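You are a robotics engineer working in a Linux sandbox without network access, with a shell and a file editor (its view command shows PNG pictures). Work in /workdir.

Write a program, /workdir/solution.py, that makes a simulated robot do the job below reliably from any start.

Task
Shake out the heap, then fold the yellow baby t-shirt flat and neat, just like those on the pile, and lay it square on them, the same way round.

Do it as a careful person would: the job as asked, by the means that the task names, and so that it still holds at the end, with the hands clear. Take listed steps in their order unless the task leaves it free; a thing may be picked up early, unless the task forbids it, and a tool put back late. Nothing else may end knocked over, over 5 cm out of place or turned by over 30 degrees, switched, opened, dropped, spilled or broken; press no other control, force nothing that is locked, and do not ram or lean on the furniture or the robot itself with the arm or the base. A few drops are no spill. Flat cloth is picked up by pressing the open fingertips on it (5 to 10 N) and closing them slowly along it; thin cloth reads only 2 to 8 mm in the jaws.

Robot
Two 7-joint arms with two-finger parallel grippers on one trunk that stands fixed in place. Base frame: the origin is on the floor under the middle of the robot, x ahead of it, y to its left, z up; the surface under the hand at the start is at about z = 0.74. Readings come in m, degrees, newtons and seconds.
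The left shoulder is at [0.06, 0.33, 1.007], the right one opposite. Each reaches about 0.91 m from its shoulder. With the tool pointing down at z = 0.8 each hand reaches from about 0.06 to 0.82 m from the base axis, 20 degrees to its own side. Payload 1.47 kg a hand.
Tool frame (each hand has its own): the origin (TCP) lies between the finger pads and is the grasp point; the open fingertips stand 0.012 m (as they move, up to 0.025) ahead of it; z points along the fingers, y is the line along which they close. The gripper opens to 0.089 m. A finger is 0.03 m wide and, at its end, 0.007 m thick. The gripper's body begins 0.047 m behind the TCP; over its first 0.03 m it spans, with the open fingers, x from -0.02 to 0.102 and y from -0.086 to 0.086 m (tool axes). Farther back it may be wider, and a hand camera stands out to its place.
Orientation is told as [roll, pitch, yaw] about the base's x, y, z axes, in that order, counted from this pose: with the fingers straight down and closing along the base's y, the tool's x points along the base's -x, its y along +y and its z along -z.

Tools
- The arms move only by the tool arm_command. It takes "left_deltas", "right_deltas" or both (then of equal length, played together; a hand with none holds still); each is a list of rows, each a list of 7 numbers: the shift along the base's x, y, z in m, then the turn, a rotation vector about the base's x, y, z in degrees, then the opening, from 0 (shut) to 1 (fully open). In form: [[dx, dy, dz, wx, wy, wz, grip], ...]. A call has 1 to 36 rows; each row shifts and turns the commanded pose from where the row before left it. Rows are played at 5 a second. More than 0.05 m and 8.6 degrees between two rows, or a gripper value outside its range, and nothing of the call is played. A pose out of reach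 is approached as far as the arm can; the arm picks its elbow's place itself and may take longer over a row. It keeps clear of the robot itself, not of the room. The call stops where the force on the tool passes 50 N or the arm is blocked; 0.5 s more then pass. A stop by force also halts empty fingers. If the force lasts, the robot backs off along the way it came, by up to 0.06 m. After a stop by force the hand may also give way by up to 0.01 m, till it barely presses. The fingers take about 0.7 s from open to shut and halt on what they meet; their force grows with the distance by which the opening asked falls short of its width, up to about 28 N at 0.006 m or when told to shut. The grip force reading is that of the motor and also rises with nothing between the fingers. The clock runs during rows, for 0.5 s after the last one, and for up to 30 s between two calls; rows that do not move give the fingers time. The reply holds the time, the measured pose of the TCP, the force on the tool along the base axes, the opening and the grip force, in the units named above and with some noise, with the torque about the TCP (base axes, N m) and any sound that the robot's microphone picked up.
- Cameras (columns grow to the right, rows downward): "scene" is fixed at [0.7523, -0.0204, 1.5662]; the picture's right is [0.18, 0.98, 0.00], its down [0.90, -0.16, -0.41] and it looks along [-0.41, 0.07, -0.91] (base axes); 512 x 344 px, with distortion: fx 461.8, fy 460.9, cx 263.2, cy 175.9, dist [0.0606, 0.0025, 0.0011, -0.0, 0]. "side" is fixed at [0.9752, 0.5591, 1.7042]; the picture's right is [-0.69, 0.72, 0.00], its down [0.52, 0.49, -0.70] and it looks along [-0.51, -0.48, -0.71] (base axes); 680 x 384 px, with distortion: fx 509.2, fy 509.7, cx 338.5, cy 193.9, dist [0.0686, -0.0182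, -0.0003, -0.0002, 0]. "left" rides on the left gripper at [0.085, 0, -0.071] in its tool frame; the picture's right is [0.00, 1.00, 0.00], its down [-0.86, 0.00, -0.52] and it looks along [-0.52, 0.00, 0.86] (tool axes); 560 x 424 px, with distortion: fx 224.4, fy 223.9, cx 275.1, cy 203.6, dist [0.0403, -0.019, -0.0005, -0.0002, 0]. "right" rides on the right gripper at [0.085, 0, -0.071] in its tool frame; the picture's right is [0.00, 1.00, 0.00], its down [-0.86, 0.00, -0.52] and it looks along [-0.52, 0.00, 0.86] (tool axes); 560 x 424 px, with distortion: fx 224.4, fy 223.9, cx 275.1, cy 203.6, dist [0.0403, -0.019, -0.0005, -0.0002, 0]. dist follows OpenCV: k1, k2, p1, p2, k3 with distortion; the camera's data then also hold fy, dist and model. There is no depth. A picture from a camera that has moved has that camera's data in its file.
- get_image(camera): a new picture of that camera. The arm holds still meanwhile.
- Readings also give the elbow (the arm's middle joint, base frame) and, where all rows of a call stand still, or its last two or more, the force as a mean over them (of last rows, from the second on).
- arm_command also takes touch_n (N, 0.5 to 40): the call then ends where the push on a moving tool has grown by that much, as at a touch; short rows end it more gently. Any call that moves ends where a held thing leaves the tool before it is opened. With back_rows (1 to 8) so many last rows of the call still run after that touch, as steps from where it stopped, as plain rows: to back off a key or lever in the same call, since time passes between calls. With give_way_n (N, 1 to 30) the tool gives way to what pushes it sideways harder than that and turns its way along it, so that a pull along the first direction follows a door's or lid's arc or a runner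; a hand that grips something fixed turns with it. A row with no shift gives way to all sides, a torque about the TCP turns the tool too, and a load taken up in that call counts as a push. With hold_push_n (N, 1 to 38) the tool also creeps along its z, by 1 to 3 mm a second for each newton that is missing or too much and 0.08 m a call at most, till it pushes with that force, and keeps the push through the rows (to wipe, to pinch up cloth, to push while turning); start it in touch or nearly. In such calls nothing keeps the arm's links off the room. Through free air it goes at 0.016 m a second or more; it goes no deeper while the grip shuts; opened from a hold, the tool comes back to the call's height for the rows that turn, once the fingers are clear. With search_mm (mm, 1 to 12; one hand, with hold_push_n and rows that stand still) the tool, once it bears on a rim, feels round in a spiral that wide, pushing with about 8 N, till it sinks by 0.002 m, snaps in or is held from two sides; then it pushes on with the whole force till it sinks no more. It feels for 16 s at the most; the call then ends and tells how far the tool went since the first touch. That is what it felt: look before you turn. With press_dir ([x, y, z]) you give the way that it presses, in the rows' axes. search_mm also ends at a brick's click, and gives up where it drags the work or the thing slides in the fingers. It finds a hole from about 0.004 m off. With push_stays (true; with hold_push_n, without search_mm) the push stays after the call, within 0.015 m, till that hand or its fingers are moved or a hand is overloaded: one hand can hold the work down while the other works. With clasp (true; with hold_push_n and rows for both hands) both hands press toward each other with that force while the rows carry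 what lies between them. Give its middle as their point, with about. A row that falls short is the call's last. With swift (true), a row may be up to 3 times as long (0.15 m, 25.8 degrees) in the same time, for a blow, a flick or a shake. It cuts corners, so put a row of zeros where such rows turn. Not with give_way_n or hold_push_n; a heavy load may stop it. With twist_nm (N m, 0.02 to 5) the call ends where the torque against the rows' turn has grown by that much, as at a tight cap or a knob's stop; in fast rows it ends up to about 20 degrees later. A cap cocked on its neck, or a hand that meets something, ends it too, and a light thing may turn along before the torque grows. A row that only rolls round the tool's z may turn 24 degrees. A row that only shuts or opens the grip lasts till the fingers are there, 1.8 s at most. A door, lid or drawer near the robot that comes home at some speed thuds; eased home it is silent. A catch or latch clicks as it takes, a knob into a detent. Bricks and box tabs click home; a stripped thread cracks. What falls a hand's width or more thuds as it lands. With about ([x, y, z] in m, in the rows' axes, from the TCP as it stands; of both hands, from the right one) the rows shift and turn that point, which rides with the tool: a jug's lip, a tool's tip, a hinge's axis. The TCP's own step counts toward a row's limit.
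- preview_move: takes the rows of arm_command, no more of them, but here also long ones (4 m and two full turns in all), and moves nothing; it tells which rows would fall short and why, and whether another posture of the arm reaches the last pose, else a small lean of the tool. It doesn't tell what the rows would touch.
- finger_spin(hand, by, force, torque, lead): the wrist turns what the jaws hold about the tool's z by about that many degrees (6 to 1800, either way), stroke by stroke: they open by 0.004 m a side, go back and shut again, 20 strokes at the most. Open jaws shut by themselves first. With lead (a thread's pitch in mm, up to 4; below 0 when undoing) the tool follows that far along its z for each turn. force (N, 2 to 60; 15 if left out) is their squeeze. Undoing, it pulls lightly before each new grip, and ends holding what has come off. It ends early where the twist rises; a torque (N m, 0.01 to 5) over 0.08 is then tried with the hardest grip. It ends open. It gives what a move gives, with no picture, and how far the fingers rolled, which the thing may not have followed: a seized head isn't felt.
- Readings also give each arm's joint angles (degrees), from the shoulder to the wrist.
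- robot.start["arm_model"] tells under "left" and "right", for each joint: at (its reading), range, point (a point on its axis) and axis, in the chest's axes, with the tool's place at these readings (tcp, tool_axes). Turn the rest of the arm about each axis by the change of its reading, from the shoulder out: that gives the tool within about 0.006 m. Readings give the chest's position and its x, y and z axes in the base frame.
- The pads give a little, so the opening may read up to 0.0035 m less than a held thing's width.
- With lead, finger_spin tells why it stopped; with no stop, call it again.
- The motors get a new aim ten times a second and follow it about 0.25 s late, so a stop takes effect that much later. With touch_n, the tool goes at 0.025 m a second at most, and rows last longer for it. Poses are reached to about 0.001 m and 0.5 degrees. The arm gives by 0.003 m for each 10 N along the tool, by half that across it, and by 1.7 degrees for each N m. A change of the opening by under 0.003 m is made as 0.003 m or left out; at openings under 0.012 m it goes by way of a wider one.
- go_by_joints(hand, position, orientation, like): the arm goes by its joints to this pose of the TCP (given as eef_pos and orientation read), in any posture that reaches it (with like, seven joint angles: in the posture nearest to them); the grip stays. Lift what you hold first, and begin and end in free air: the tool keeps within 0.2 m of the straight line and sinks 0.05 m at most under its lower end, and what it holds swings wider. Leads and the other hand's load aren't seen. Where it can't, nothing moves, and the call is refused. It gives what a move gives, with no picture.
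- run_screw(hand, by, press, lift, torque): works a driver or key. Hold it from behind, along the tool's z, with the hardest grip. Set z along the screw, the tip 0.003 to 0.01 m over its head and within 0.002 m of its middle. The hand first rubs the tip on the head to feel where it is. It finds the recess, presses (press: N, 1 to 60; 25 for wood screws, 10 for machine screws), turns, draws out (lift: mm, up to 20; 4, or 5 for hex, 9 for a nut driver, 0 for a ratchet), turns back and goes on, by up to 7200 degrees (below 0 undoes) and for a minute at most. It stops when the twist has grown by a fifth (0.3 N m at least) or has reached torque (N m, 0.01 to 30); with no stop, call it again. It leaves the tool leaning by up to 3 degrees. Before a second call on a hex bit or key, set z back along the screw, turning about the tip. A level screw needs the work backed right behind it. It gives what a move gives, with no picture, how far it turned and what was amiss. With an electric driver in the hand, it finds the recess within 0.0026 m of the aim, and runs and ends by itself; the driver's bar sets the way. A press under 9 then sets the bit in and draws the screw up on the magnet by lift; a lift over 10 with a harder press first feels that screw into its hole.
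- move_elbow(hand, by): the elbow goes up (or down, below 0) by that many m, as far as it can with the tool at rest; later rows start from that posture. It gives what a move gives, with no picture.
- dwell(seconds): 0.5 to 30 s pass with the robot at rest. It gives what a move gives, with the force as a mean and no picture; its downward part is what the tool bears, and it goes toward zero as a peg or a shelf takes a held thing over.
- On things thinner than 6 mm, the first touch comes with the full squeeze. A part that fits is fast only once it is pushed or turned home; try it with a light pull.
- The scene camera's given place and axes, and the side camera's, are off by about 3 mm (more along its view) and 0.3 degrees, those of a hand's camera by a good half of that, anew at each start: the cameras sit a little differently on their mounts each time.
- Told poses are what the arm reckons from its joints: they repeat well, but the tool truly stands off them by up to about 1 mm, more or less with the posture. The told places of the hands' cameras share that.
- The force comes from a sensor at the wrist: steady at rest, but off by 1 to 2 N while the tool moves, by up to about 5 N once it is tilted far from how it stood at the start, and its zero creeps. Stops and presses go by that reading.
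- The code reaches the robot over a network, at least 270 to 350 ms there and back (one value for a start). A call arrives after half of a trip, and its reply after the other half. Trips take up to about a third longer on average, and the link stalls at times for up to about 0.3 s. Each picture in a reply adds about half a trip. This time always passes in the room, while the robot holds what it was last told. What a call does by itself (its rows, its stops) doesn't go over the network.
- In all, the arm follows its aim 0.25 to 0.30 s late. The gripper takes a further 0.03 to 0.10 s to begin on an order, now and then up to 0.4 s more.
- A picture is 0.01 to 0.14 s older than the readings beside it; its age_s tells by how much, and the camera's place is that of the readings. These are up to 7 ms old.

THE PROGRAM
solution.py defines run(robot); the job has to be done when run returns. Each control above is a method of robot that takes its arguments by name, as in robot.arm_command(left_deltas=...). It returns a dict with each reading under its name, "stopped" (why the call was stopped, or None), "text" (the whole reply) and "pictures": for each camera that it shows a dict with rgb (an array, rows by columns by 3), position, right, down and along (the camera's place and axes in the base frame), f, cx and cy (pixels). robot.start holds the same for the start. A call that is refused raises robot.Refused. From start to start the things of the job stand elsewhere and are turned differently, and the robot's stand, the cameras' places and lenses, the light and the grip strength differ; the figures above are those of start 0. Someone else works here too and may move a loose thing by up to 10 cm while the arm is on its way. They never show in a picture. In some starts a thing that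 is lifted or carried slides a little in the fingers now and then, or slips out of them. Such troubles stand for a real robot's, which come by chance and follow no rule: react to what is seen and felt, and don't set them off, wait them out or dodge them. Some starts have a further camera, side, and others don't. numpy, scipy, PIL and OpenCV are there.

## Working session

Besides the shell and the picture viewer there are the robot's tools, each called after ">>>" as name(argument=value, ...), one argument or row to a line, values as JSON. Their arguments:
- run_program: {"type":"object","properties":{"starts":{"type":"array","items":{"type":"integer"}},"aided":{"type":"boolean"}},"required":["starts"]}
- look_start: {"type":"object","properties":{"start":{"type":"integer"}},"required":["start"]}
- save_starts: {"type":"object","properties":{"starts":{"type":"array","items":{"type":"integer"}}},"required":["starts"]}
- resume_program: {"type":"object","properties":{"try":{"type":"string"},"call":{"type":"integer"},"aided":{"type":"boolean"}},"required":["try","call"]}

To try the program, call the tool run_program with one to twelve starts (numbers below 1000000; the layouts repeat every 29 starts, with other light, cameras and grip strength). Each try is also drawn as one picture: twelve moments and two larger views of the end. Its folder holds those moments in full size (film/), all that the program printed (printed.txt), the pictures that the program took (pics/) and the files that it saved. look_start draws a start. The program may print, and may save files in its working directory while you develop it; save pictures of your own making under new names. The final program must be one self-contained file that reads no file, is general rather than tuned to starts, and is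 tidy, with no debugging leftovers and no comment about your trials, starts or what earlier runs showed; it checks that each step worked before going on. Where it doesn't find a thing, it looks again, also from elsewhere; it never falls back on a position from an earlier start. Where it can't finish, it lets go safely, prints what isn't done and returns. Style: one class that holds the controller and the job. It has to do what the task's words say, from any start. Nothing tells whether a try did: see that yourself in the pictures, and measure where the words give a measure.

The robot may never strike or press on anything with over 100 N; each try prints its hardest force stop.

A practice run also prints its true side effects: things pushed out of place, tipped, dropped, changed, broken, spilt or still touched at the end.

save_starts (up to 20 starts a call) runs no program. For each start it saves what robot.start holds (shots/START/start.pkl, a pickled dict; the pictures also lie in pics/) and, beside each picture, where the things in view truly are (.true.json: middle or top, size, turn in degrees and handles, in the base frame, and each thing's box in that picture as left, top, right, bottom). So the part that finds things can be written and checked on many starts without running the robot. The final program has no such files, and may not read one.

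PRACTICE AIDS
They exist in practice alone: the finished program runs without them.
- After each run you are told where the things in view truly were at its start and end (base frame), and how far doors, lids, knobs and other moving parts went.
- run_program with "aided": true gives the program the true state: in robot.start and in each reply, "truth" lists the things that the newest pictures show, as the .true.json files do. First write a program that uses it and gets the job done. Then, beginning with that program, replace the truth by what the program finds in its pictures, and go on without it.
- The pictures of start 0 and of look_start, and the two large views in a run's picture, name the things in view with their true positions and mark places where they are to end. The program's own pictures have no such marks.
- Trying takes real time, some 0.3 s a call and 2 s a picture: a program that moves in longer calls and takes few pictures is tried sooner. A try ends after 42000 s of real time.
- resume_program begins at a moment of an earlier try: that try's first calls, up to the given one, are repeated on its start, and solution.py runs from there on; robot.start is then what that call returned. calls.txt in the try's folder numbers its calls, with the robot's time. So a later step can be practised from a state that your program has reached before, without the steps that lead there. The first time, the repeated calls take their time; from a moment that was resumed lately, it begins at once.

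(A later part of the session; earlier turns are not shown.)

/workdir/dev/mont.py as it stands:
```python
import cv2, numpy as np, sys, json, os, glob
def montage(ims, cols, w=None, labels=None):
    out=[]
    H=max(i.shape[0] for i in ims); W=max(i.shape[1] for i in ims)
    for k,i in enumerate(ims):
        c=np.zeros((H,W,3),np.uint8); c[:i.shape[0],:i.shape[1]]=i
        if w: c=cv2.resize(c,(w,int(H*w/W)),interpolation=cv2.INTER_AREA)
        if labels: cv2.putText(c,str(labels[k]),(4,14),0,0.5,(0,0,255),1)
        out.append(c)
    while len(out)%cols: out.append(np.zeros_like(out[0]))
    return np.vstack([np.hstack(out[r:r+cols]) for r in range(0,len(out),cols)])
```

View /workdir/viz/all_scene.jpg

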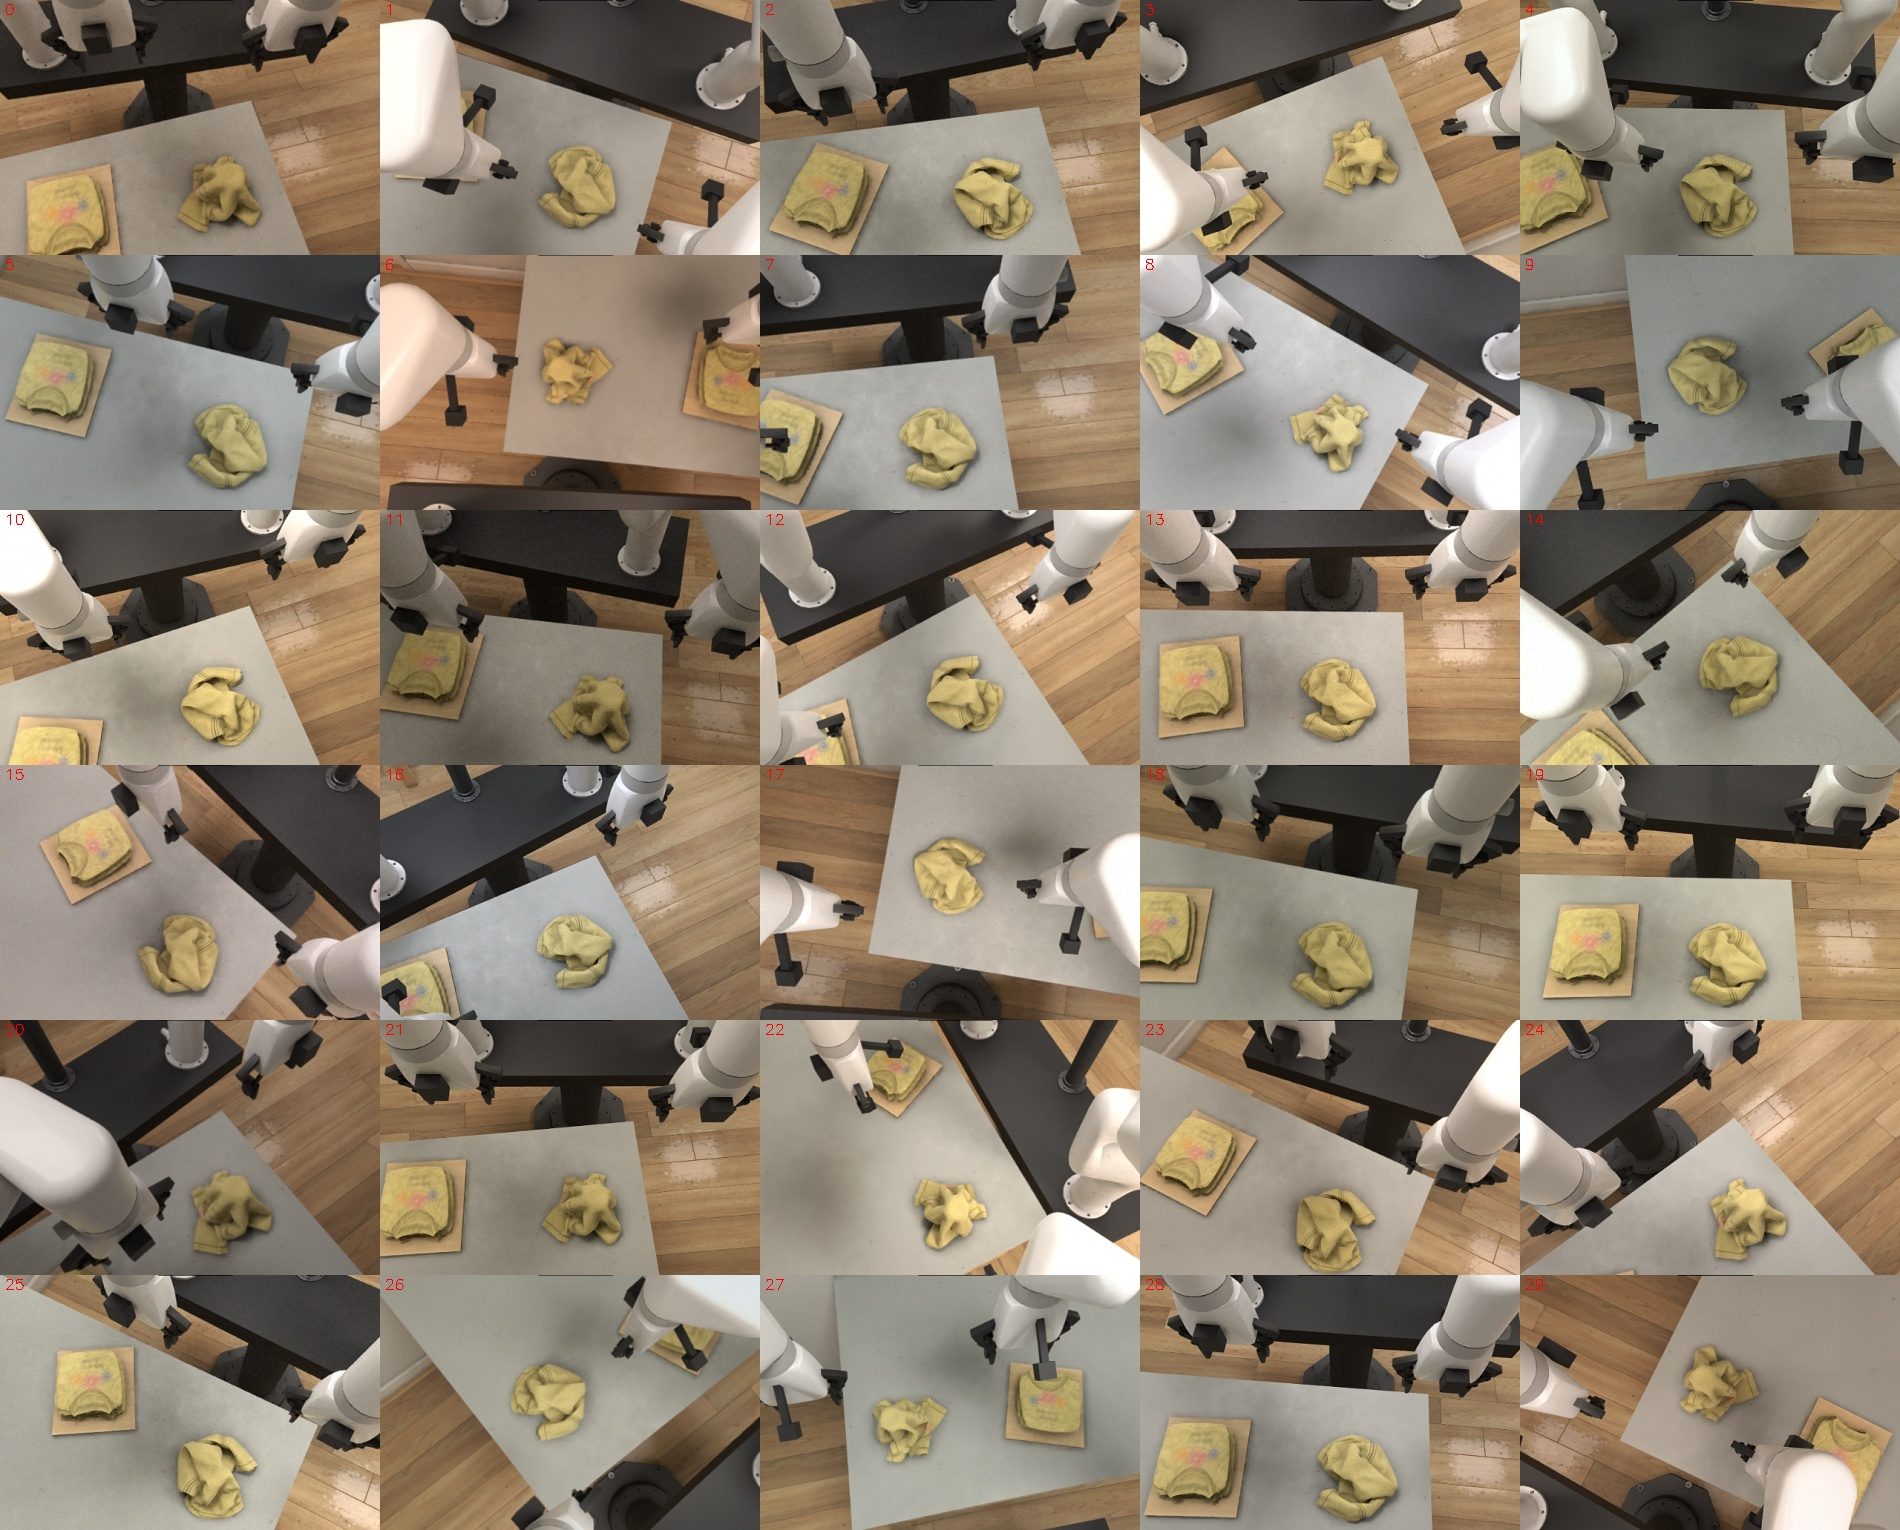

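View /workdir/viz/all_right.jpg

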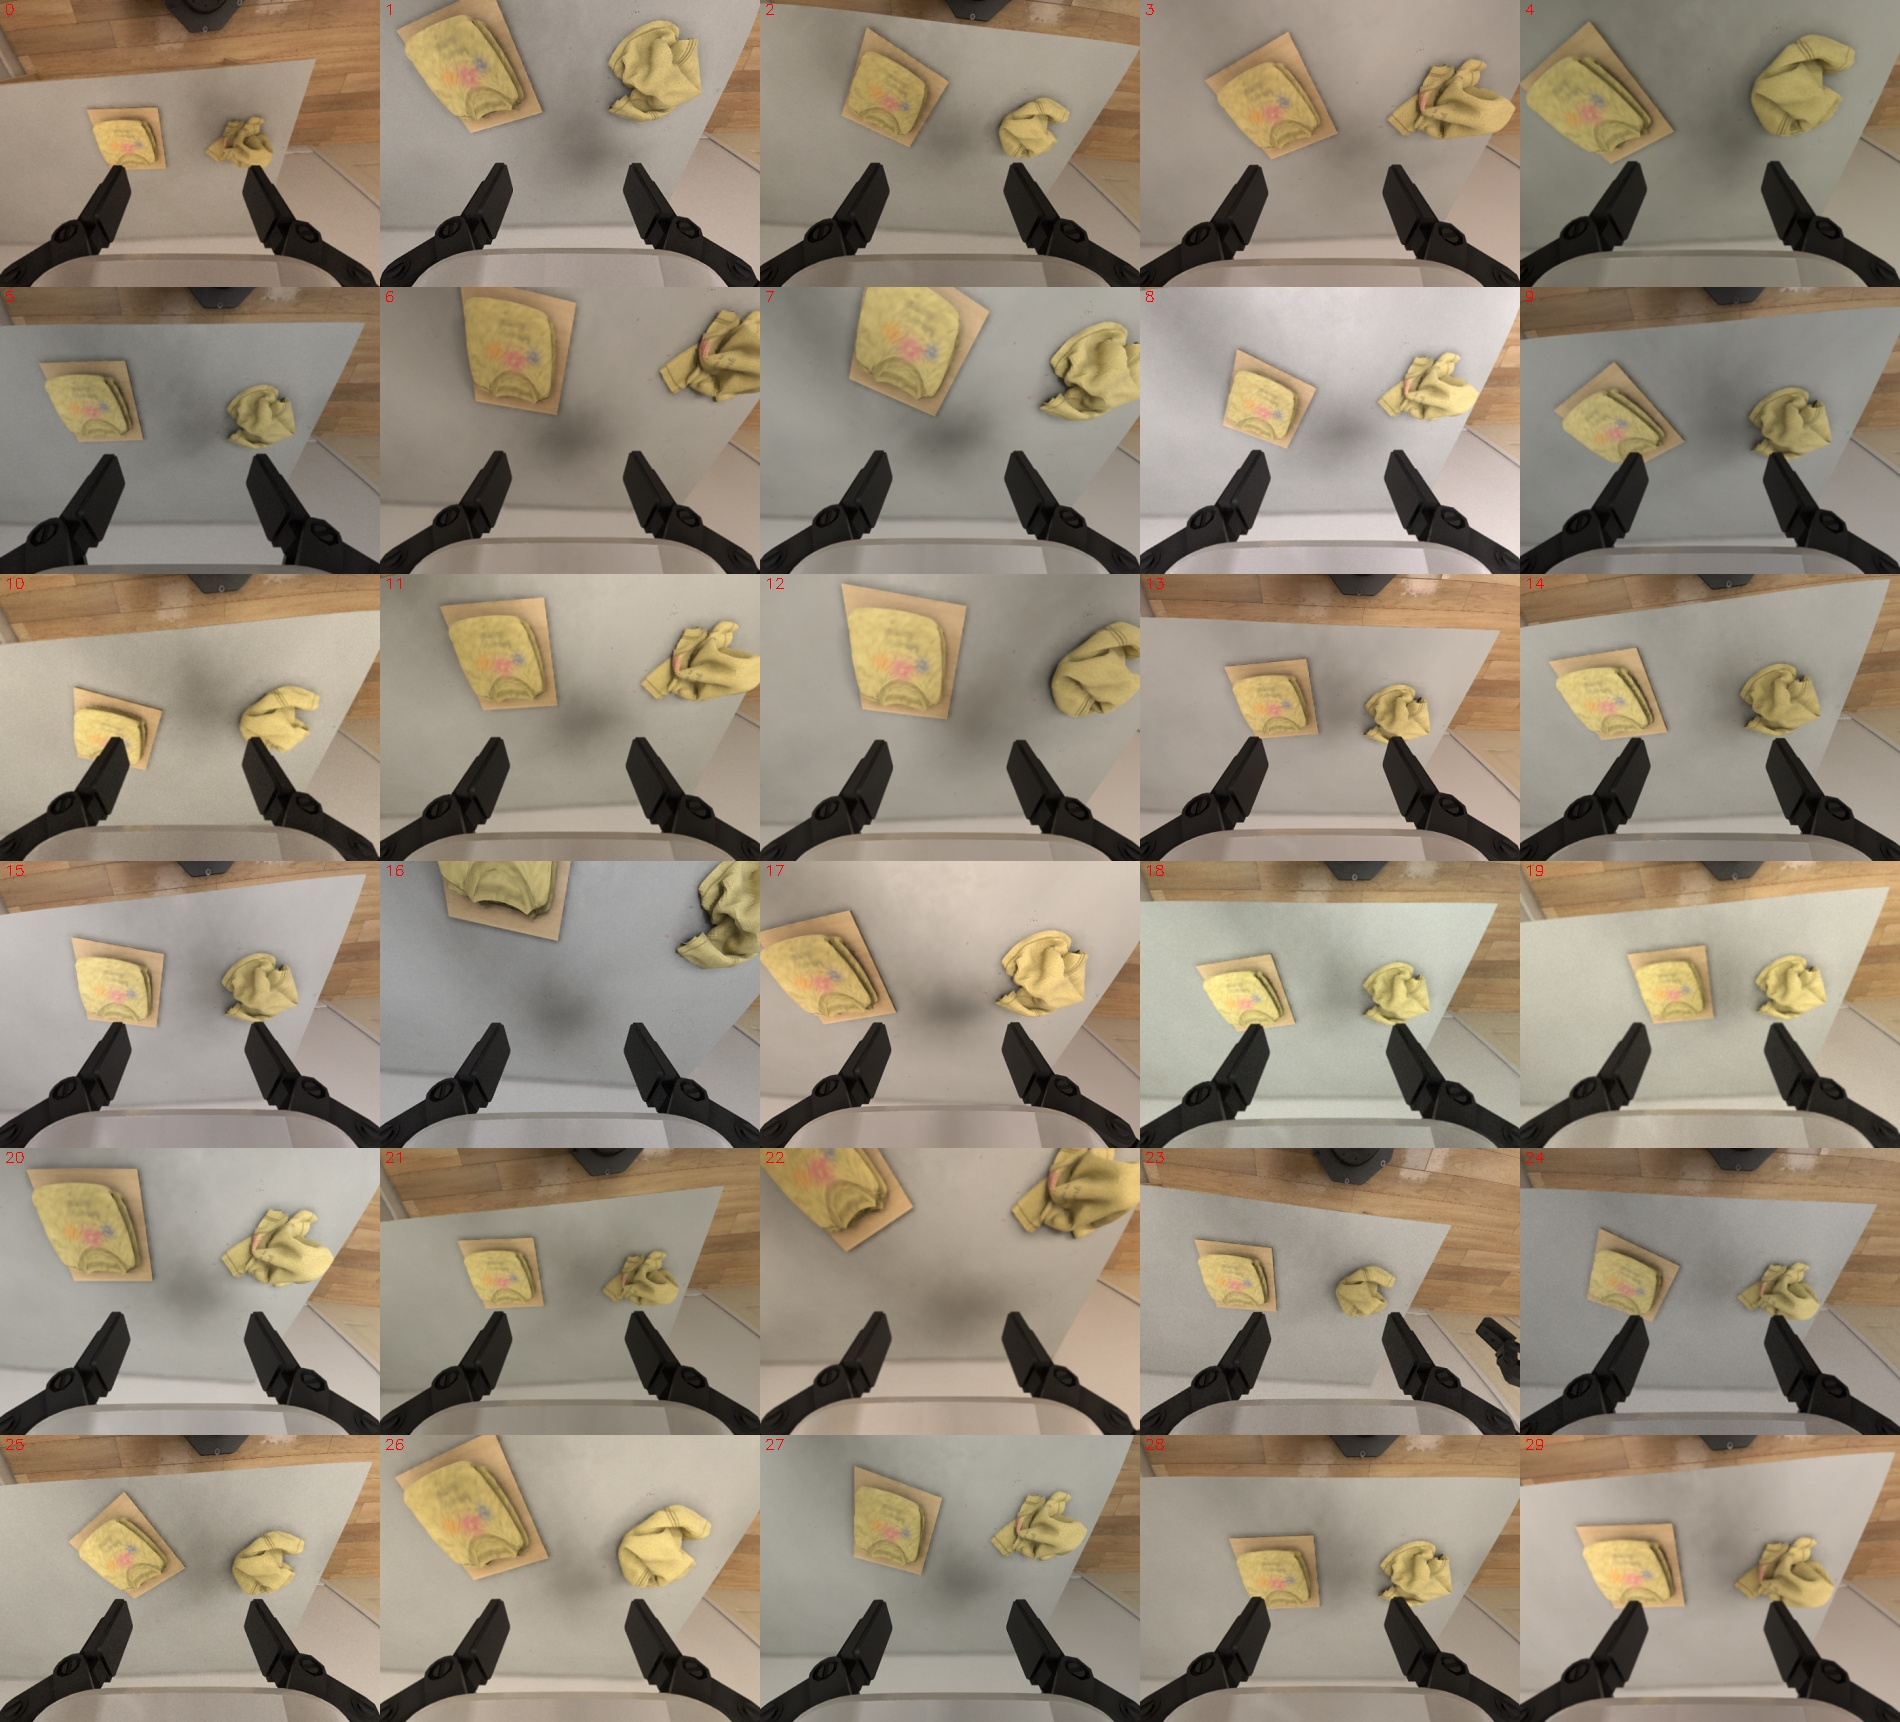

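```bash
cd /workdir; python3 -c "
import sys; sys.path.insert(0,'dev')
from mont import *
cv2.imwrite('viz/a.jpg',montage([cv2.imread(f'runs/002_start1/pics/000_{c}.png') for c in ['scene','side','left','right']],2))
cv2.imwrite(f'viz/all_side.jpg',montage([cv2.imread(f'shots/{s}/pics/000_side.png') for s in range(20)],4,480,list(range(30))))
import pickle
for s in range(40):
    T={}
    for f in glob.glob(f'shots/{s}/pics/*.true.json'):
        for t in json.load(open(f))['things']: T[(t['name'],tuple(t['centre']))]=t
    d=pickle.load(open(f'shots/{s}/start.pkl','rb'))
    y=[t for t in T.values() if t['name'].startswith('yellow')][0]
    c=np.array(y['centre'])
    print(s,y['top_z'],y['lies_open'],np.round(np.array(y['own_corners'])-c,3)[:,:2].tolist(),np.round(y['neck']-c,3), np.round(d['pictures']['scene']['position'],2), np.round(d['pictures']['side']['position'],2), d['pictures']['left']['f'],d['pictures']['right']['f'])
"
```

```text
0 0.851 0.25 [[0.049, 0.033], [0.006, 0.023], [-0.086, 0.041], [0.033, -0.1]] [-0.078 -0.051 -0.021] [ 0.75 -0.02  1.57] [0.98 0.56 1.7 ] 224.4 224.4
1 0.808 0.28 [[-0.026, -0.048], [-0.058, 0.011], [-0.031, 0.047], [0.069, -0.076]] [-0.009  0.029  0.008] [0.45 0.08 1.6 ] [0.8  0.45 1.28] 224.4 224.4
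2 0.809 0.28 [[0.031, 0.045], [0.056, -0.018], [0.024, -0.05], [-0.059, 0.085]] [ 0.004 -0.029  0.008] [ 0.74 -0.07  1.58] [0.89 0.68 1.62] 224.4 224.4
3 0.851 0.25 [[0.05, 0.032], [0.006, 0.023], [-0.085, 0.041], [0.033, -0.101]] [-0.078 -0.051 -0.021] [0.43 0.02 1.64] [0.82 0.42 1.35] 224.4 224.4
4 0.809 0.28 [[0.022, 0.049], [0.058, -0.007], [0.033, -0.045], [-0.074, 0.072]] [ 0.01  -0.028  0.008] [0.6  0.07 1.59] [0.67 0.76 1.65] 224.4 224.4
5 0.808 0.28 [[-0.027, -0.048], [-0.057, 0.012], [-0.029, 0.047], [0.067, -0.078]] [-0.007  0.029  0.008] [ 0.62 -0.05  1.58] [0.74 0.71 1.58] 224.4 224.4
6 0.851 0.25 [[0.054, 0.026], [0.01, 0.022], [-0.079, 0.051], [0.021, -0.104]] [-0.083 -0.041 -0.021] [ 0.32 -0.01  1.66] [ 0.04 -0.63  1.79] 224.4 224.4
7 0.808 0.28 [[-0.028, -0.046], [-0.057, 0.014], [-0.028, 0.049], [0.065, -0.079]] [-0.007  0.029  0.008] [0.7  0.04 1.6 ] [0.95 0.59 1.63] 224.4 224.4
8 0.851 0.25 [[0.051, 0.03], [0.007, 0.023], [-0.084, 0.044], [0.029, -0.102]] [-0.079 -0.048 -0.021] [0.45 0.04 1.63] [0.8  0.43 1.31] 224.4 224.4
9 0.808 0.28 [[-0.023, -0.049], [-0.058, 0.009], [-0.032, 0.046], [0.073, -0.073]] [-0.009  0.029  0.008] [0.39 0.04 1.58] [0.92 0.31 1.33] 224.4 224.4
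10 0.809 0.28 [[0.023, 0.049], [0.058, -0.008], [0.033, -0.045], [-0.073, 0.072]] [ 0.01  -0.028  0.008] [ 0.68 -0.03  1.61] [0.78 0.56 1.29] 224.4 224.4
11 0.851 0.25 [[0.049, 0.034], [0.006, 0.023], [-0.086, 0.038], [0.037, -0.099]] [-0.075 -0.054 -0.021] [0.75 0.29 1.58] [0.13 0.74 1.27] 224.4 224.4
12 0.809 0.28 [[0.024, 0.049], [0.058, -0.009], [0.033, -0.046], [-0.072, 0.073]] [ 0.01  -0.029  0.008] [ 0.62 -0.16  1.63] [ 0.92 -0.68  1.72] 224.4 224.4
13 0.808 0.28 [[-0.028, -0.046], [-0.056, 0.014], [-0.027, 0.049], [0.064, -0.08]] [-0.006  0.029  0.008] [ 0.65 -0.    1.61] [ 0.78 -0.51  1.3 ] 224.4 224.4
14 0.808 0.28 [[-0.022, -0.05], [-0.058, 0.006], [-0.034, 0.044], [0.075, -0.071]] [-0.011  0.028  0.008] [0.54 0.02 1.59] [0.9  0.63 1.64] 224.4 224.4
15 0.808 0.28 [[-0.022, -0.05], [-0.058, 0.007], [-0.033, 0.044], [0.074, -0.072]] [-0.01   0.028  0.008] [0.61 0.19 1.58] [ 0.77 -0.36  1.33] 224.4 224.4
16 0.808 0.28 [[-0.033, -0.044], [-0.056, 0.019], [-0.024, 0.051], [0.056, -0.086]] [-0.005  0.03   0.008] [ 0.69 -0.1   1.63] [ 0.4  -0.68  1.29] 224.4 224.4
17 0.808 0.28 [[-0.031, -0.045], [-0.056, 0.017], [-0.025, 0.05], [0.06, -0.084]] [-0.005  0.029  0.008] [0.39 0.   1.62] [0.9  0.25 1.41] 224.4 224.4
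18 0.808 0.28 [[-0.027, -0.047], [-0.057, 0.013], [-0.028, 0.048], [0.066, -0.079]] [-0.007  0.029  0.008] [0.7  0.06 1.56] [ 0.74 -0.67  1.65] 224.4 224.4
19 0.808 0.28 [[-0.023, -0.049], [-0.058, 0.008], [-0.033, 0.046], [0.073, -0.072]] [-0.01   0.029  0.008] [0.75 0.09 1.58] [0.71 0.69 1.73] 224.4 224.4
20 0.851 0.25 [[0.055, 0.023], [0.011, 0.022], [-0.076, 0.056], [0.014, -0.105]] [-0.086 -0.036 -0.021] [ 0.59 -0.11  1.54] [0.72 0.5  1.31] 224.4 224.4
21 0.851 0.25 [[0.049, 0.033], [0.006, 0.023], [-0.086, 0.039], [0.035, -0.1]] [-0.076 -0.053 -0.021] [ 0.69 -0.03  1.61] [0.88 0.54 1.74] 224.4 224.4
22 0.851 0.25 [[0.052, 0.03], [0.008, 0.022], [-0.083, 0.045], [0.029, -0.102]] [-0.079 -0.048 -0.021] [0.48 0.41 1.66] [ 0.25 -0.25  1.52] 224.4 224.4
23 0.809 0.28 [[0.033, 0.044], [0.056, -0.019], [0.024, -0.05], [-0.057, 0.086]] [ 0.004 -0.029  0.008] [0.69 0.03 1.58] [ 0.68 -0.54  1.32] 224.4 224.4
24 0.851 0.25 [[0.053, 0.027], [0.009, 0.023], [-0.08, 0.051], [0.022, -0.103]] [-0.083 -0.042 -0.021] [ 0.63 -0.11  1.61] [0.56 0.54 1.32] 224.4 224.4
25 0.809 0.28 [[0.025, 0.049], [0.058, -0.009], [0.032, -0.046], [-0.07, 0.075]] [ 0.009 -0.028  0.008] [0.67 0.08 1.56] [ 0.52 -0.75  1.59] 224.4 224.4
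26 0.809 0.28 [[0.03, 0.045], [0.056, -0.017], [0.026, -0.05], [-0.062, 0.082]] [ 0.006 -0.03   0.008] [ 0.45 -0.01  1.62] [ 0.56 -0.61  1.36] 224.4 224.4
27 0.851 0.25 [[0.052, 0.029], [0.008, 0.023], [-0.082, 0.046], [0.027, -0.102]] [-0.08  -0.046 -0.021] [ 0.14 -0.1   1.58] [ 0.73 -0.3   1.5 ] 224.4 224.4
28 0.808 0.28 [[-0.027, -0.047], [-0.057, 0.013], [-0.029, 0.048], [0.067, -0.078]] [-0.007  0.029  0.008] [0.73 0.   1.54] [0.33 0.48 1.34] 224.4 224.4
29 0.851 0.25 [[0.049, 0.033], [0.006, 0.023], [-0.086, 0.041], [0.033, -0.1]] [-0.078 -0.051 -0.021] [0.44 0.   1.61] [0.92 0.43 1.32] 224.4 224.4
30 0.808 0.28 [[-0.026, -0.048], [-0.058, 0.011], [-0.031, 0.047], [0.069, -0.076]] [-0.009  0.029  0.008] [0.5  0.02 1.62] [ 0.2  -0.55  1.29] 224.4 224.4
31 0.809 0.28 [[0.031, 0.045], [0.056, -0.018], [0.024, -0.05], [-0.059, 0.085]] [ 0.004 -0.029  0.008] [ 0.57 -0.02  1.62] [0.97 0.62 1.63] 224.4 224.4
32 0.851 0.25 [[0.05, 0.032], [0.006, 0.023], [-0.085, 0.041], [0.033, -0.101]] [-0.078 -0.051 -0.021] [ 0.3  -0.02  1.61] [-0.13  0.43  1.75] 224.4 224.4
33 0.809 0.28 [[0.022, 0.049], [0.058, -0.007], [0.033, -0.045], [-0.074, 0.072]] [ 0.01  -0.028  0.008] [ 0.56 -0.05  1.59] [-0.03  0.36  1.4 ] 224.4 224.4
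34 0.808 0.28 [[-0.027, -0.048], [-0.057, 0.012], [-0.029, 0.047], [0.067, -0.078]] [-0.007  0.029  0.008] [ 0.74 -0.05  1.53] [0.99 0.55 1.58] 224.4 224.4
35 0.851 0.25 [[0.054, 0.026], [0.01, 0.022], [-0.079, 0.051], [0.021, -0.104]] [-0.083 -0.041 -0.021] [ 0.26 -0.07  1.6 ] [0.7  0.42 1.36] 224.4 224.4
36 0.808 0.28 [[-0.028, -0.046], [-0.057, 0.014], [-0.028, 0.049], [0.065, -0.079]] [-0.007  0.029  0.008] [0.43 0.05 1.59] [ 1.   -0.23  1.27] 224.4 224.4
37 0.851 0.25 [[0.051, 0.03], [0.007, 0.023], [-0.084, 0.044], [0.029, -0.102]] [-0.079 -0.048 -0.021] [0.34 0.03 1.64] [0.1  0.58 1.79] 224.4 224.4
38 0.808 0.28 [[-0.023, -0.049], [-0.058, 0.009], [-0.032, 0.046], [0.073, -0.073]] [-0.009  0.029  0.008] [ 0.41 -0.02  1.6 ] [0.76 0.51 1.34] 224.4 224.4
39 0.809 0.28 [[0.023, 0.049], [0.058, -0.008], [0.033, -0.045], [-0.073, 0.072]] [ 0.01  -0.028  0.008] [ 0.68 -0.07  1.58] [0.72 0.61 1.31] 224.4 224.4
```

View /workdir/viz/a.jpg

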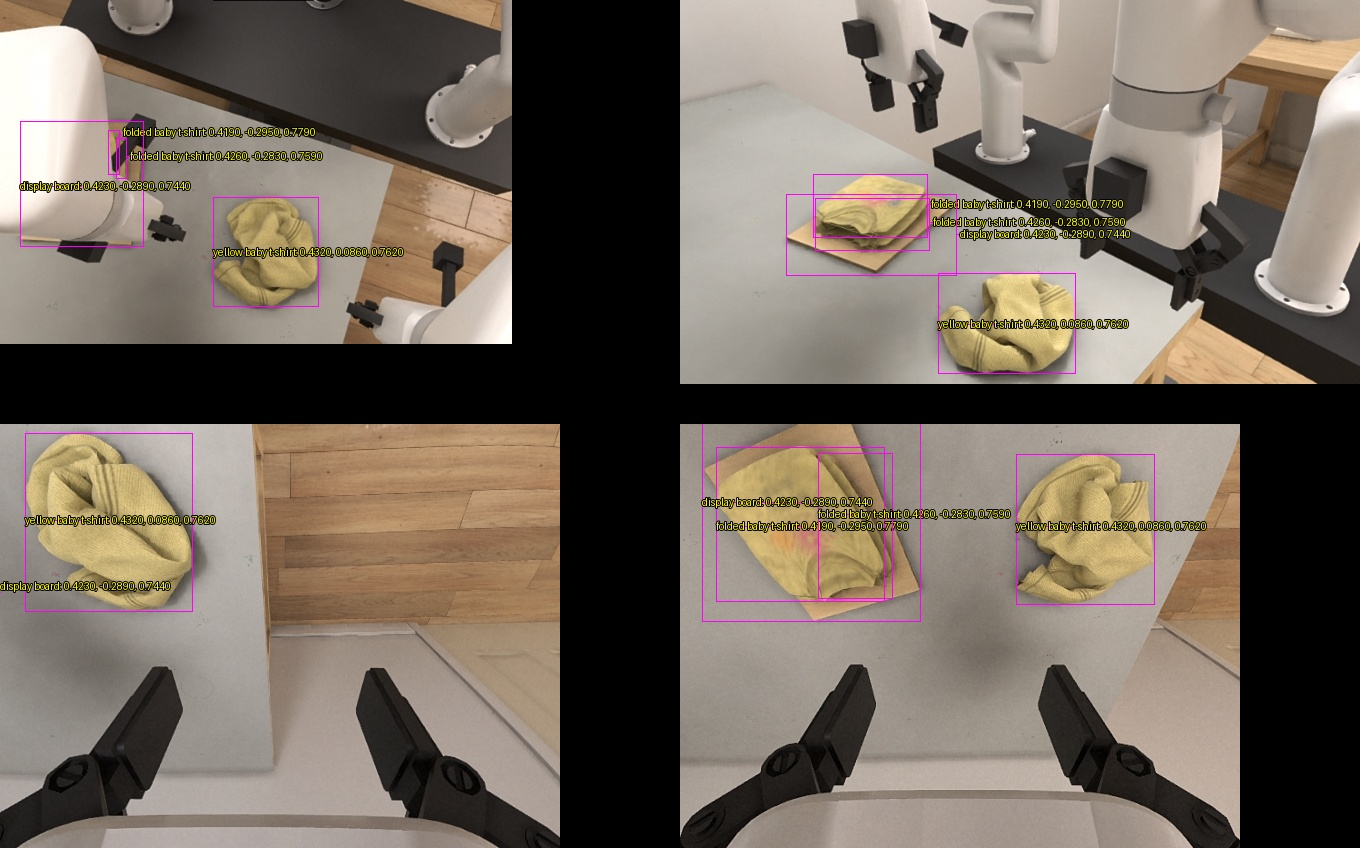

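View /workdir/viz/all_side.jpg

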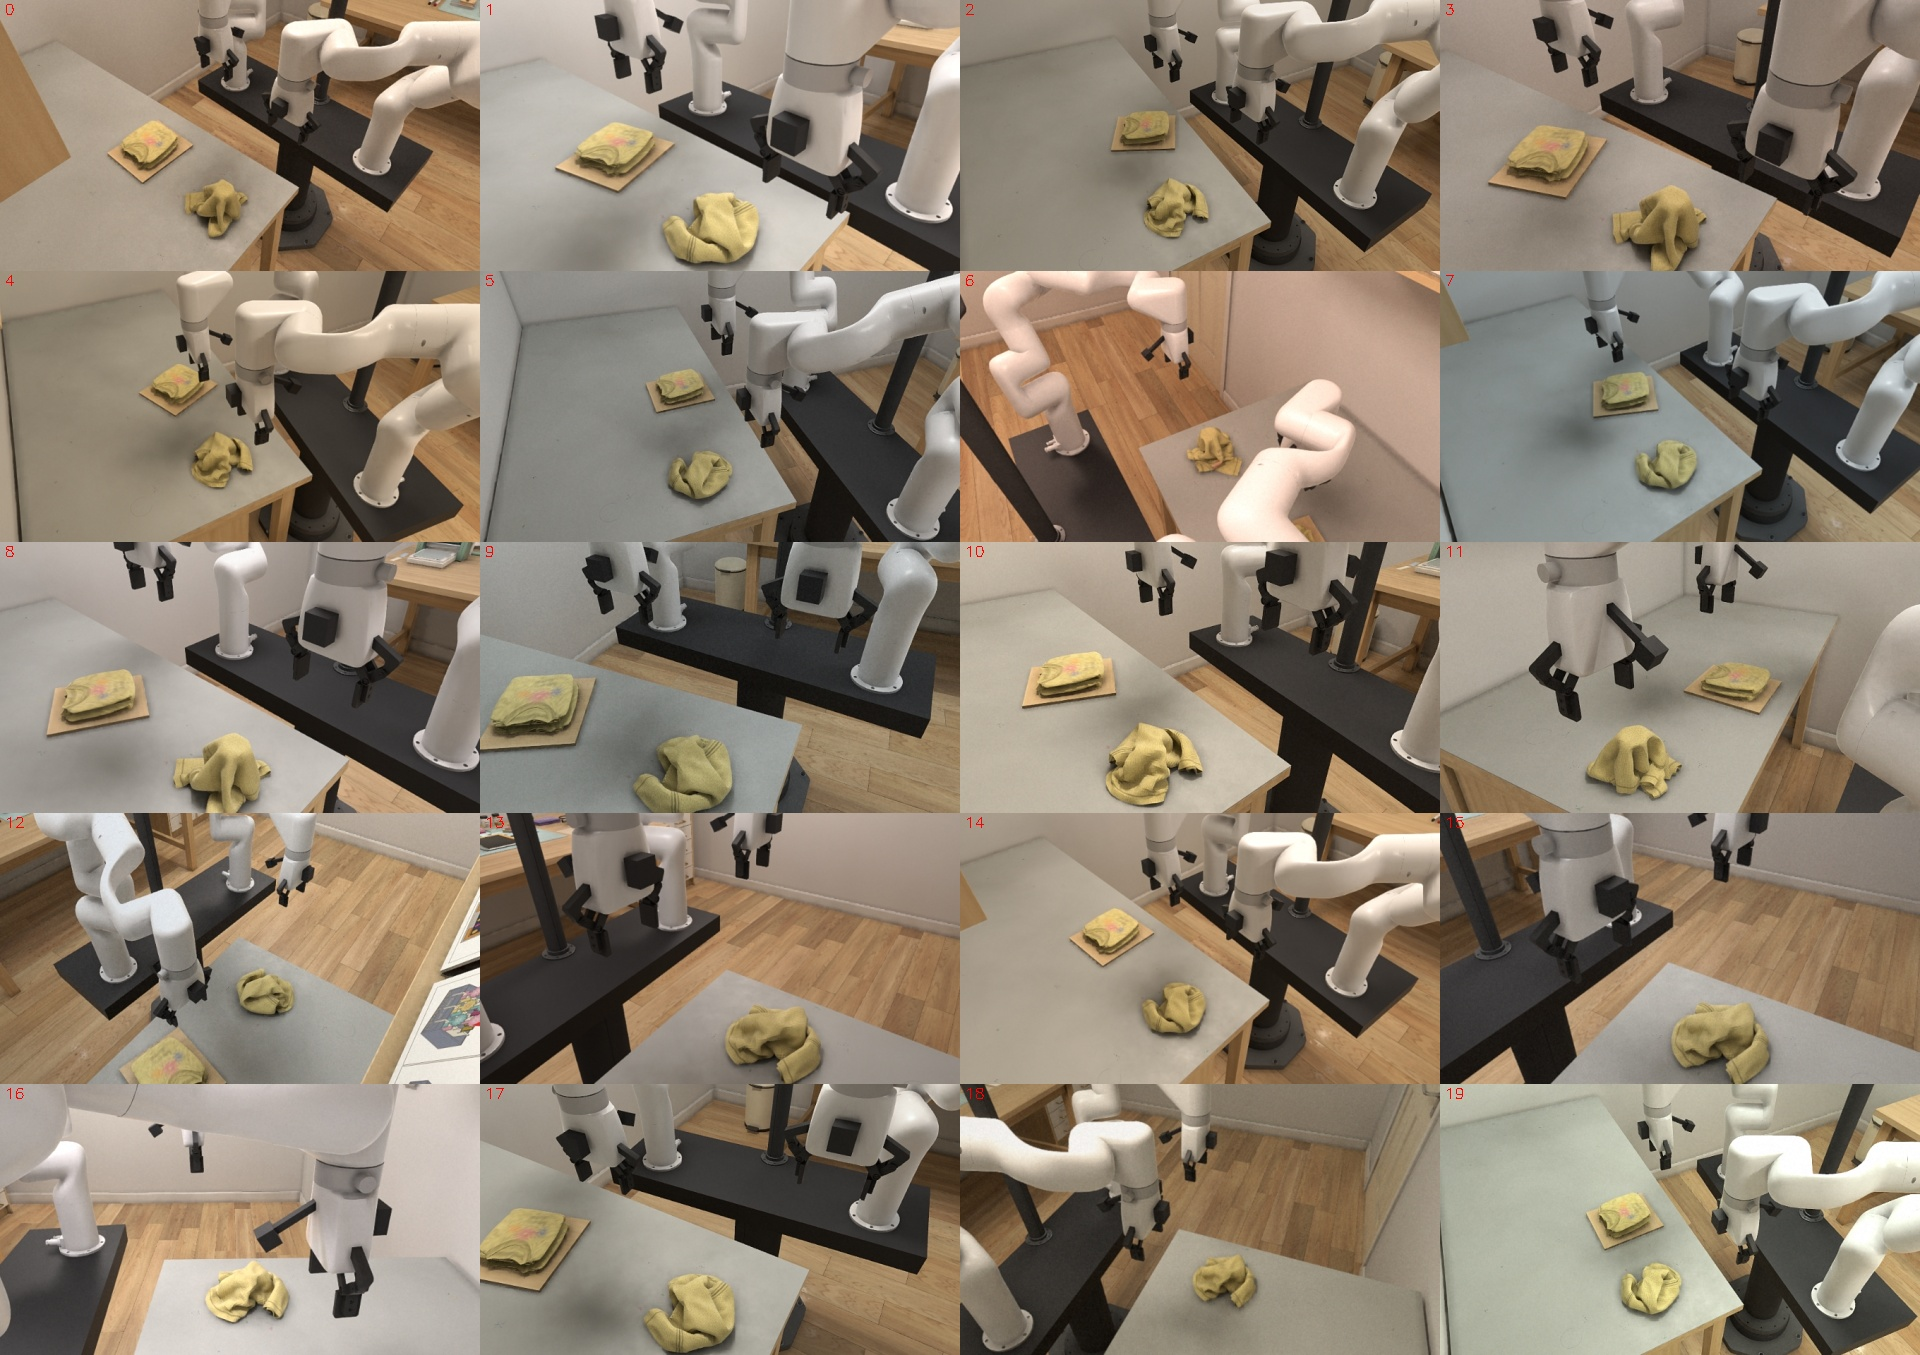

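```bash
cd /workdir; cat > solution.py <<'E'
import numpy as np, time, os, json
from scipy.spatial.transform import Rotation as Rot

def run(robot):
    print(os.getcwd(), os.listdir('.'), os.path.exists('/workdir/dev'), os.cpu_count())
    S = {'r': robot.start}
    print(robot.start.get('truth'))
    t0 = time.time()
    def log(tag, r):
        S['r'] = r
        print(tag, 'wall %.1f' % (time.time()-t0), 't', r['time'], r['stopped'], r['left_eef_pos'], r['left_wrist_force'], r['left_finger_gap'], list(r.get('pictures', {})), flush=True)
    def move(hand, p, grip, step=0.04, **kw):
        d = np.array(p) - S['r'][hand+'_eef_pos']
        n = max(1, int(np.ceil(np.linalg.norm(d)/step)))
        r = robot.arm_command(**{hand+'_deltas': [list(d/n)+[0,0,0,grip]]*n}, **kw)
        log('move', r)
        return r
    def pic(c):
        r = robot.get_image(camera=c); log('pic '+c, r)
        print([t for t in r.get('truth', []) if t['name'].startswith('yellow')])
    r = move('right', [0.58,-0.278,0.93], 1)
    print(r['text']); print(r.keys())
    pic('right')
    move('left', [0.58,0.08,0.93], 1)
    pic('left')
    move('left', [0.56,0.09,0.81], 1)
    r = robot.arm_command(left_deltas=[[0,0,0,0,0,0,0]]*4); log('close', r); print(r['text'])
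    move('left', [0.56,0.09,1.15], 0)
    pic('side'); pic('right')
    r = robot.arm_command(left_deltas=[[0,0,.1,0,0,0,0],[0,0,-.1,0,0,0,0]]*3, swift=True); log('shake', r); print(r['text'])
    pic('side')
    move('left', [0.56,0.09,0.95], 0)
    move('left', [0.50,0.0,0.80], 0)
    r = robot.arm_command(left_deltas=[[0,0,0,0,0,0,1]]*4); log('open', r)
    move('left', [0.56,0.09,1.05], 1)
    pic('left')
E
```

```text
(no output)
```

>>> run_program(
  starts=[0],
  aided=true,
)

```text
start 0: the program crashed; ended at 3 s after 2 calls; force stops 0; side effects: none; picture: runs/004_start0/film.png
truly, at the start (base frame, m): yellow baby t-shirt middle [0.56, 0.079, 0.771], its own corners (two of the hem, then the upper outer ends) [[0.609, 0.112, 0.742], [0.566, 0.102, 0.742], [0.474, 0.12, 0.744], [0.593, -0.021, 0.741]], the middle of its top edge [0.482, 0.028, 0.75], 25% lying open; folded baby t-shirt middle [0.553, -0.278, 0.779], turned -87.0 degrees; folded baby t-shirt middle [0.561, -0.276, 0.759], turned -89.0 degrees; display board middle [0.559, -0.273, 0.744], turned -88.0 degrees
truly, at the end (base frame, m): yellow baby t-shirt middle [0.56, 0.079, 0.771], its own corners (two of the hem, then the upper outer ends) [[0.609, 0.112, 0.742], [0.566, 0.102, 0.742], [0.474, 0.12, 0.744], [0.593, -0.021, 0.741]], the middle of its top edge [0.482, 0.028, 0.75], 25% lying open; folded baby t-shirt middle [0.553, -0.278, 0.779], turned -87.0 degrees; folded baby t-shirt middle [0.561, -0.276, 0.759], turned -89.0 degrees; display board middle [0.559, -0.273, 0.744], turned -88.0 degrees
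hirt', 'centre': [0.553, -0.278, 0.779], 'size': [0.163, 0.178, 0.02], 'yaw': -87.0, 'tilt': 0, 'foot_top_z': [0.769, 0.789]}, {'name': 'folded baby t-shirt', 'centre': [0.561, -0.276, 0.759], 'size': [0.163, 0.178, 0.02], 'yaw': -89.0, 'tilt': 0, 'foot_top_z': [0.747, 0.771]}, {'name': 'display board', 'centre': [0.559, -0.273, 0.744], 'size': [0.2, 0.23, 0.009], 'yaw': -88.0, 'tilt': 0, 'foot_top_z': [0.74, 0.749]}]
move wall 1.3 t 2.4 None [0.4169, 0.2011, 1.0657] [-0.1, 0.2, 0.2] 0.0889 []
time: 2.4
left_eef_pos: [0.4169, 0.2011, 1.0657]
left_orientation: [0.0, -0.1, 0.0]
left_wrist_force: [-0.1, 0.2, 0.2]
left_ft_torque: [-0.03, -0.03, 0.01]
left_finger_gap: 0.0889
left_finger_force: 0.0
left_joint angles: [93.7, -40.3, -52.7, 118.2, -31.0, 89.2, -130.9]
left_elbow: [0.1121, 0.4922, 1.251]
right_eef_pos: [0.5809, -0.2773, 0.9303]
right_orientation: [-0.1, 0.2, 0.0]
right_wrist_force: [0.2, 0.3, 0.1]
right_ft_torque: [-0.04, 0.01, -0.02]
right_finger_gap: 0.0889
right_finger_force: 0.1
right_joint angles: [12.3, 12.3, -7.0, 108.0, 1.6, 60.0, -175.4]
right_elbow: [0.1721, -0.3121, 1.2817]
right joints allow a turn about the tool's z of: [360.0, 0.0]
chest position: [0.0, 0.0001, 1.007]
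chest axes: [[1.0, 0.0, -0.0001], [0.0, 1.0, -0.0001], [0.0001, 0.0001, 1.0]]
dict_keys(['stopped', 'text', 'time', 'left_eef_pos', 'left_orientation', 'left_wrist_force', 'left_ft_torque', 'left_finger_gap', 'left_finger_force', 'left_joint angles', 'left_elbow', 'right_eef_pos', 'right_orientation', 'right_wrist_force', 'right_ft_torque', 'right_finger_gap', 'right_finger_force', 'right_joint angles', 'right_elbow', "right joints allow a turn about the tool's z of", 'chest position', 'chest axes', 'truth', 'pictures'])
Traceback (most recent call last):
  File "solution.py", line 23, in run
    pic('right')
    ~~~^^^^^^^^^
  File "solution.py", line 19, in pic
    r = robot.get_image(camera=c); log('pic '+c, r)
                                   ~~~^^^^^^^^^^^^^
  File "solution.py", line 11, in log
    print(tag, 'wall %.1f' % (time.time()-t0), 't', r['time'], r['stopped'], r['left_eef_pos'], r['left_wrist_force'], r['left_finger_gap'], list(r.get('pictures', {})), flush=True)
                                                    ~^^^^^^^^
KeyError: 'time'
```

```bash
cd /workdir; ls -R runs/004_start0; head -c 1500 runs/004_start0/printed.txt; cat runs/004_start0/calls.txt; sed -i "s/r = robot.get_image(camera=c); log('pic '+c, r)/r = robot.get_image(camera=c); print('pic', c, 'wall %.1f' % (time.time()-t0), r.keys(), r['text'])/" solution.py
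```

```text
runs/004_start0:
calls.txt
film
film.png
pics
printed.txt
solution.py

runs/004_start0/film:
00_0s.png
01_0s.png
02_0s.png
03_0s.png
04_0s.png
05_0s.png
06_3s.png
07_3s.png
08_3s.png
09_3s.png
10_3s.png
11_3s.png

runs/004_start0/pics:
000_left.json
000_left.png
000_right.json
000_right.png
000_scene.json
000_scene.png
000_side.json
000_side.png
002_right.json
002_right.png
/workdir/runs/004_start0 ['.link', 'solution.py', 'printed.txt', 'pics'] True 2
[{'name': 'yellow baby t-shirt', 'centre': [0.56, 0.079, 0.771], 'corners': [[0.482, 0.028, 0.75], [0.599, -0.034, 0.743], [0.647, 0.14, 0.747], [0.48, 0.129, 0.745]], 'top_z': 0.851, 'own_corners': [[0.609, 0.112, 0.742], [0.566, 0.102, 0.742], [0.474, 0.12, 0.744], [0.593, -0.021, 0.741]], 'lies_open': 0.25, 'neck': [0.482, 0.028, 0.75]}, {'name': 'folded baby t-shirt', 'centre': [0.553, -0.278, 0.779], 'size': [0.163, 0.178, 0.02], 'yaw': -87.0, 'tilt': 0, 'foot_top_z': [0.769, 0.789]}, {'name': 'folded baby t-shirt', 'centre': [0.561, -0.276, 0.759], 'size': [0.163, 0.178, 0.02], 'yaw': -89.0, 'tilt': 0, 'foot_top_z': [0.747, 0.771]}, {'name': 'display board', 'centre': [0.559, -0.273, 0.744], 'size': [0.2, 0.23, 0.009], 'yaw': -88.0, 'tilt': 0, 'foot_top_z': [0.74, 0.749]}]
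move wall 1.3 t 2.4 None [0.4169, 0.2011, 1.0657] [-0.1, 0.2, 0.2] 0.0889 []
time: 2.4
left_eef_pos: [0.4169, 0.2011, 1.0657]
left_orientation: [0.0, -0.1, 0.0]
left_wrist_force: [-0.1, 0.2, 0.2]
left_ft_torque: [-0.03, -0.03, 0.01]
left_finger_gap: 0.0889
left_finger_force: 0.0
left_joint angles: [93.7, -40.3, -52.7, 118.2, -31.0, 89.2, -130.9]
left_elbow: [0.1121, 0.4922, 1.251]
right_eef_pos: [0.5809, -0.2773, 0.9303]
right_orientation: [-0.1, 0.2, 0.0]
right_wrist_force: [0.2, 0.3, 0.1]
right_ft_torque: [-0.04, 0.01, -0.02]
right_finger_gap: 0.0889
right_finger_force: 0.1
right_joint angles: [12.3, 12.3, -7.0, 108.0, 11 2.4 s arm_command
2 2.8 s get_image
```

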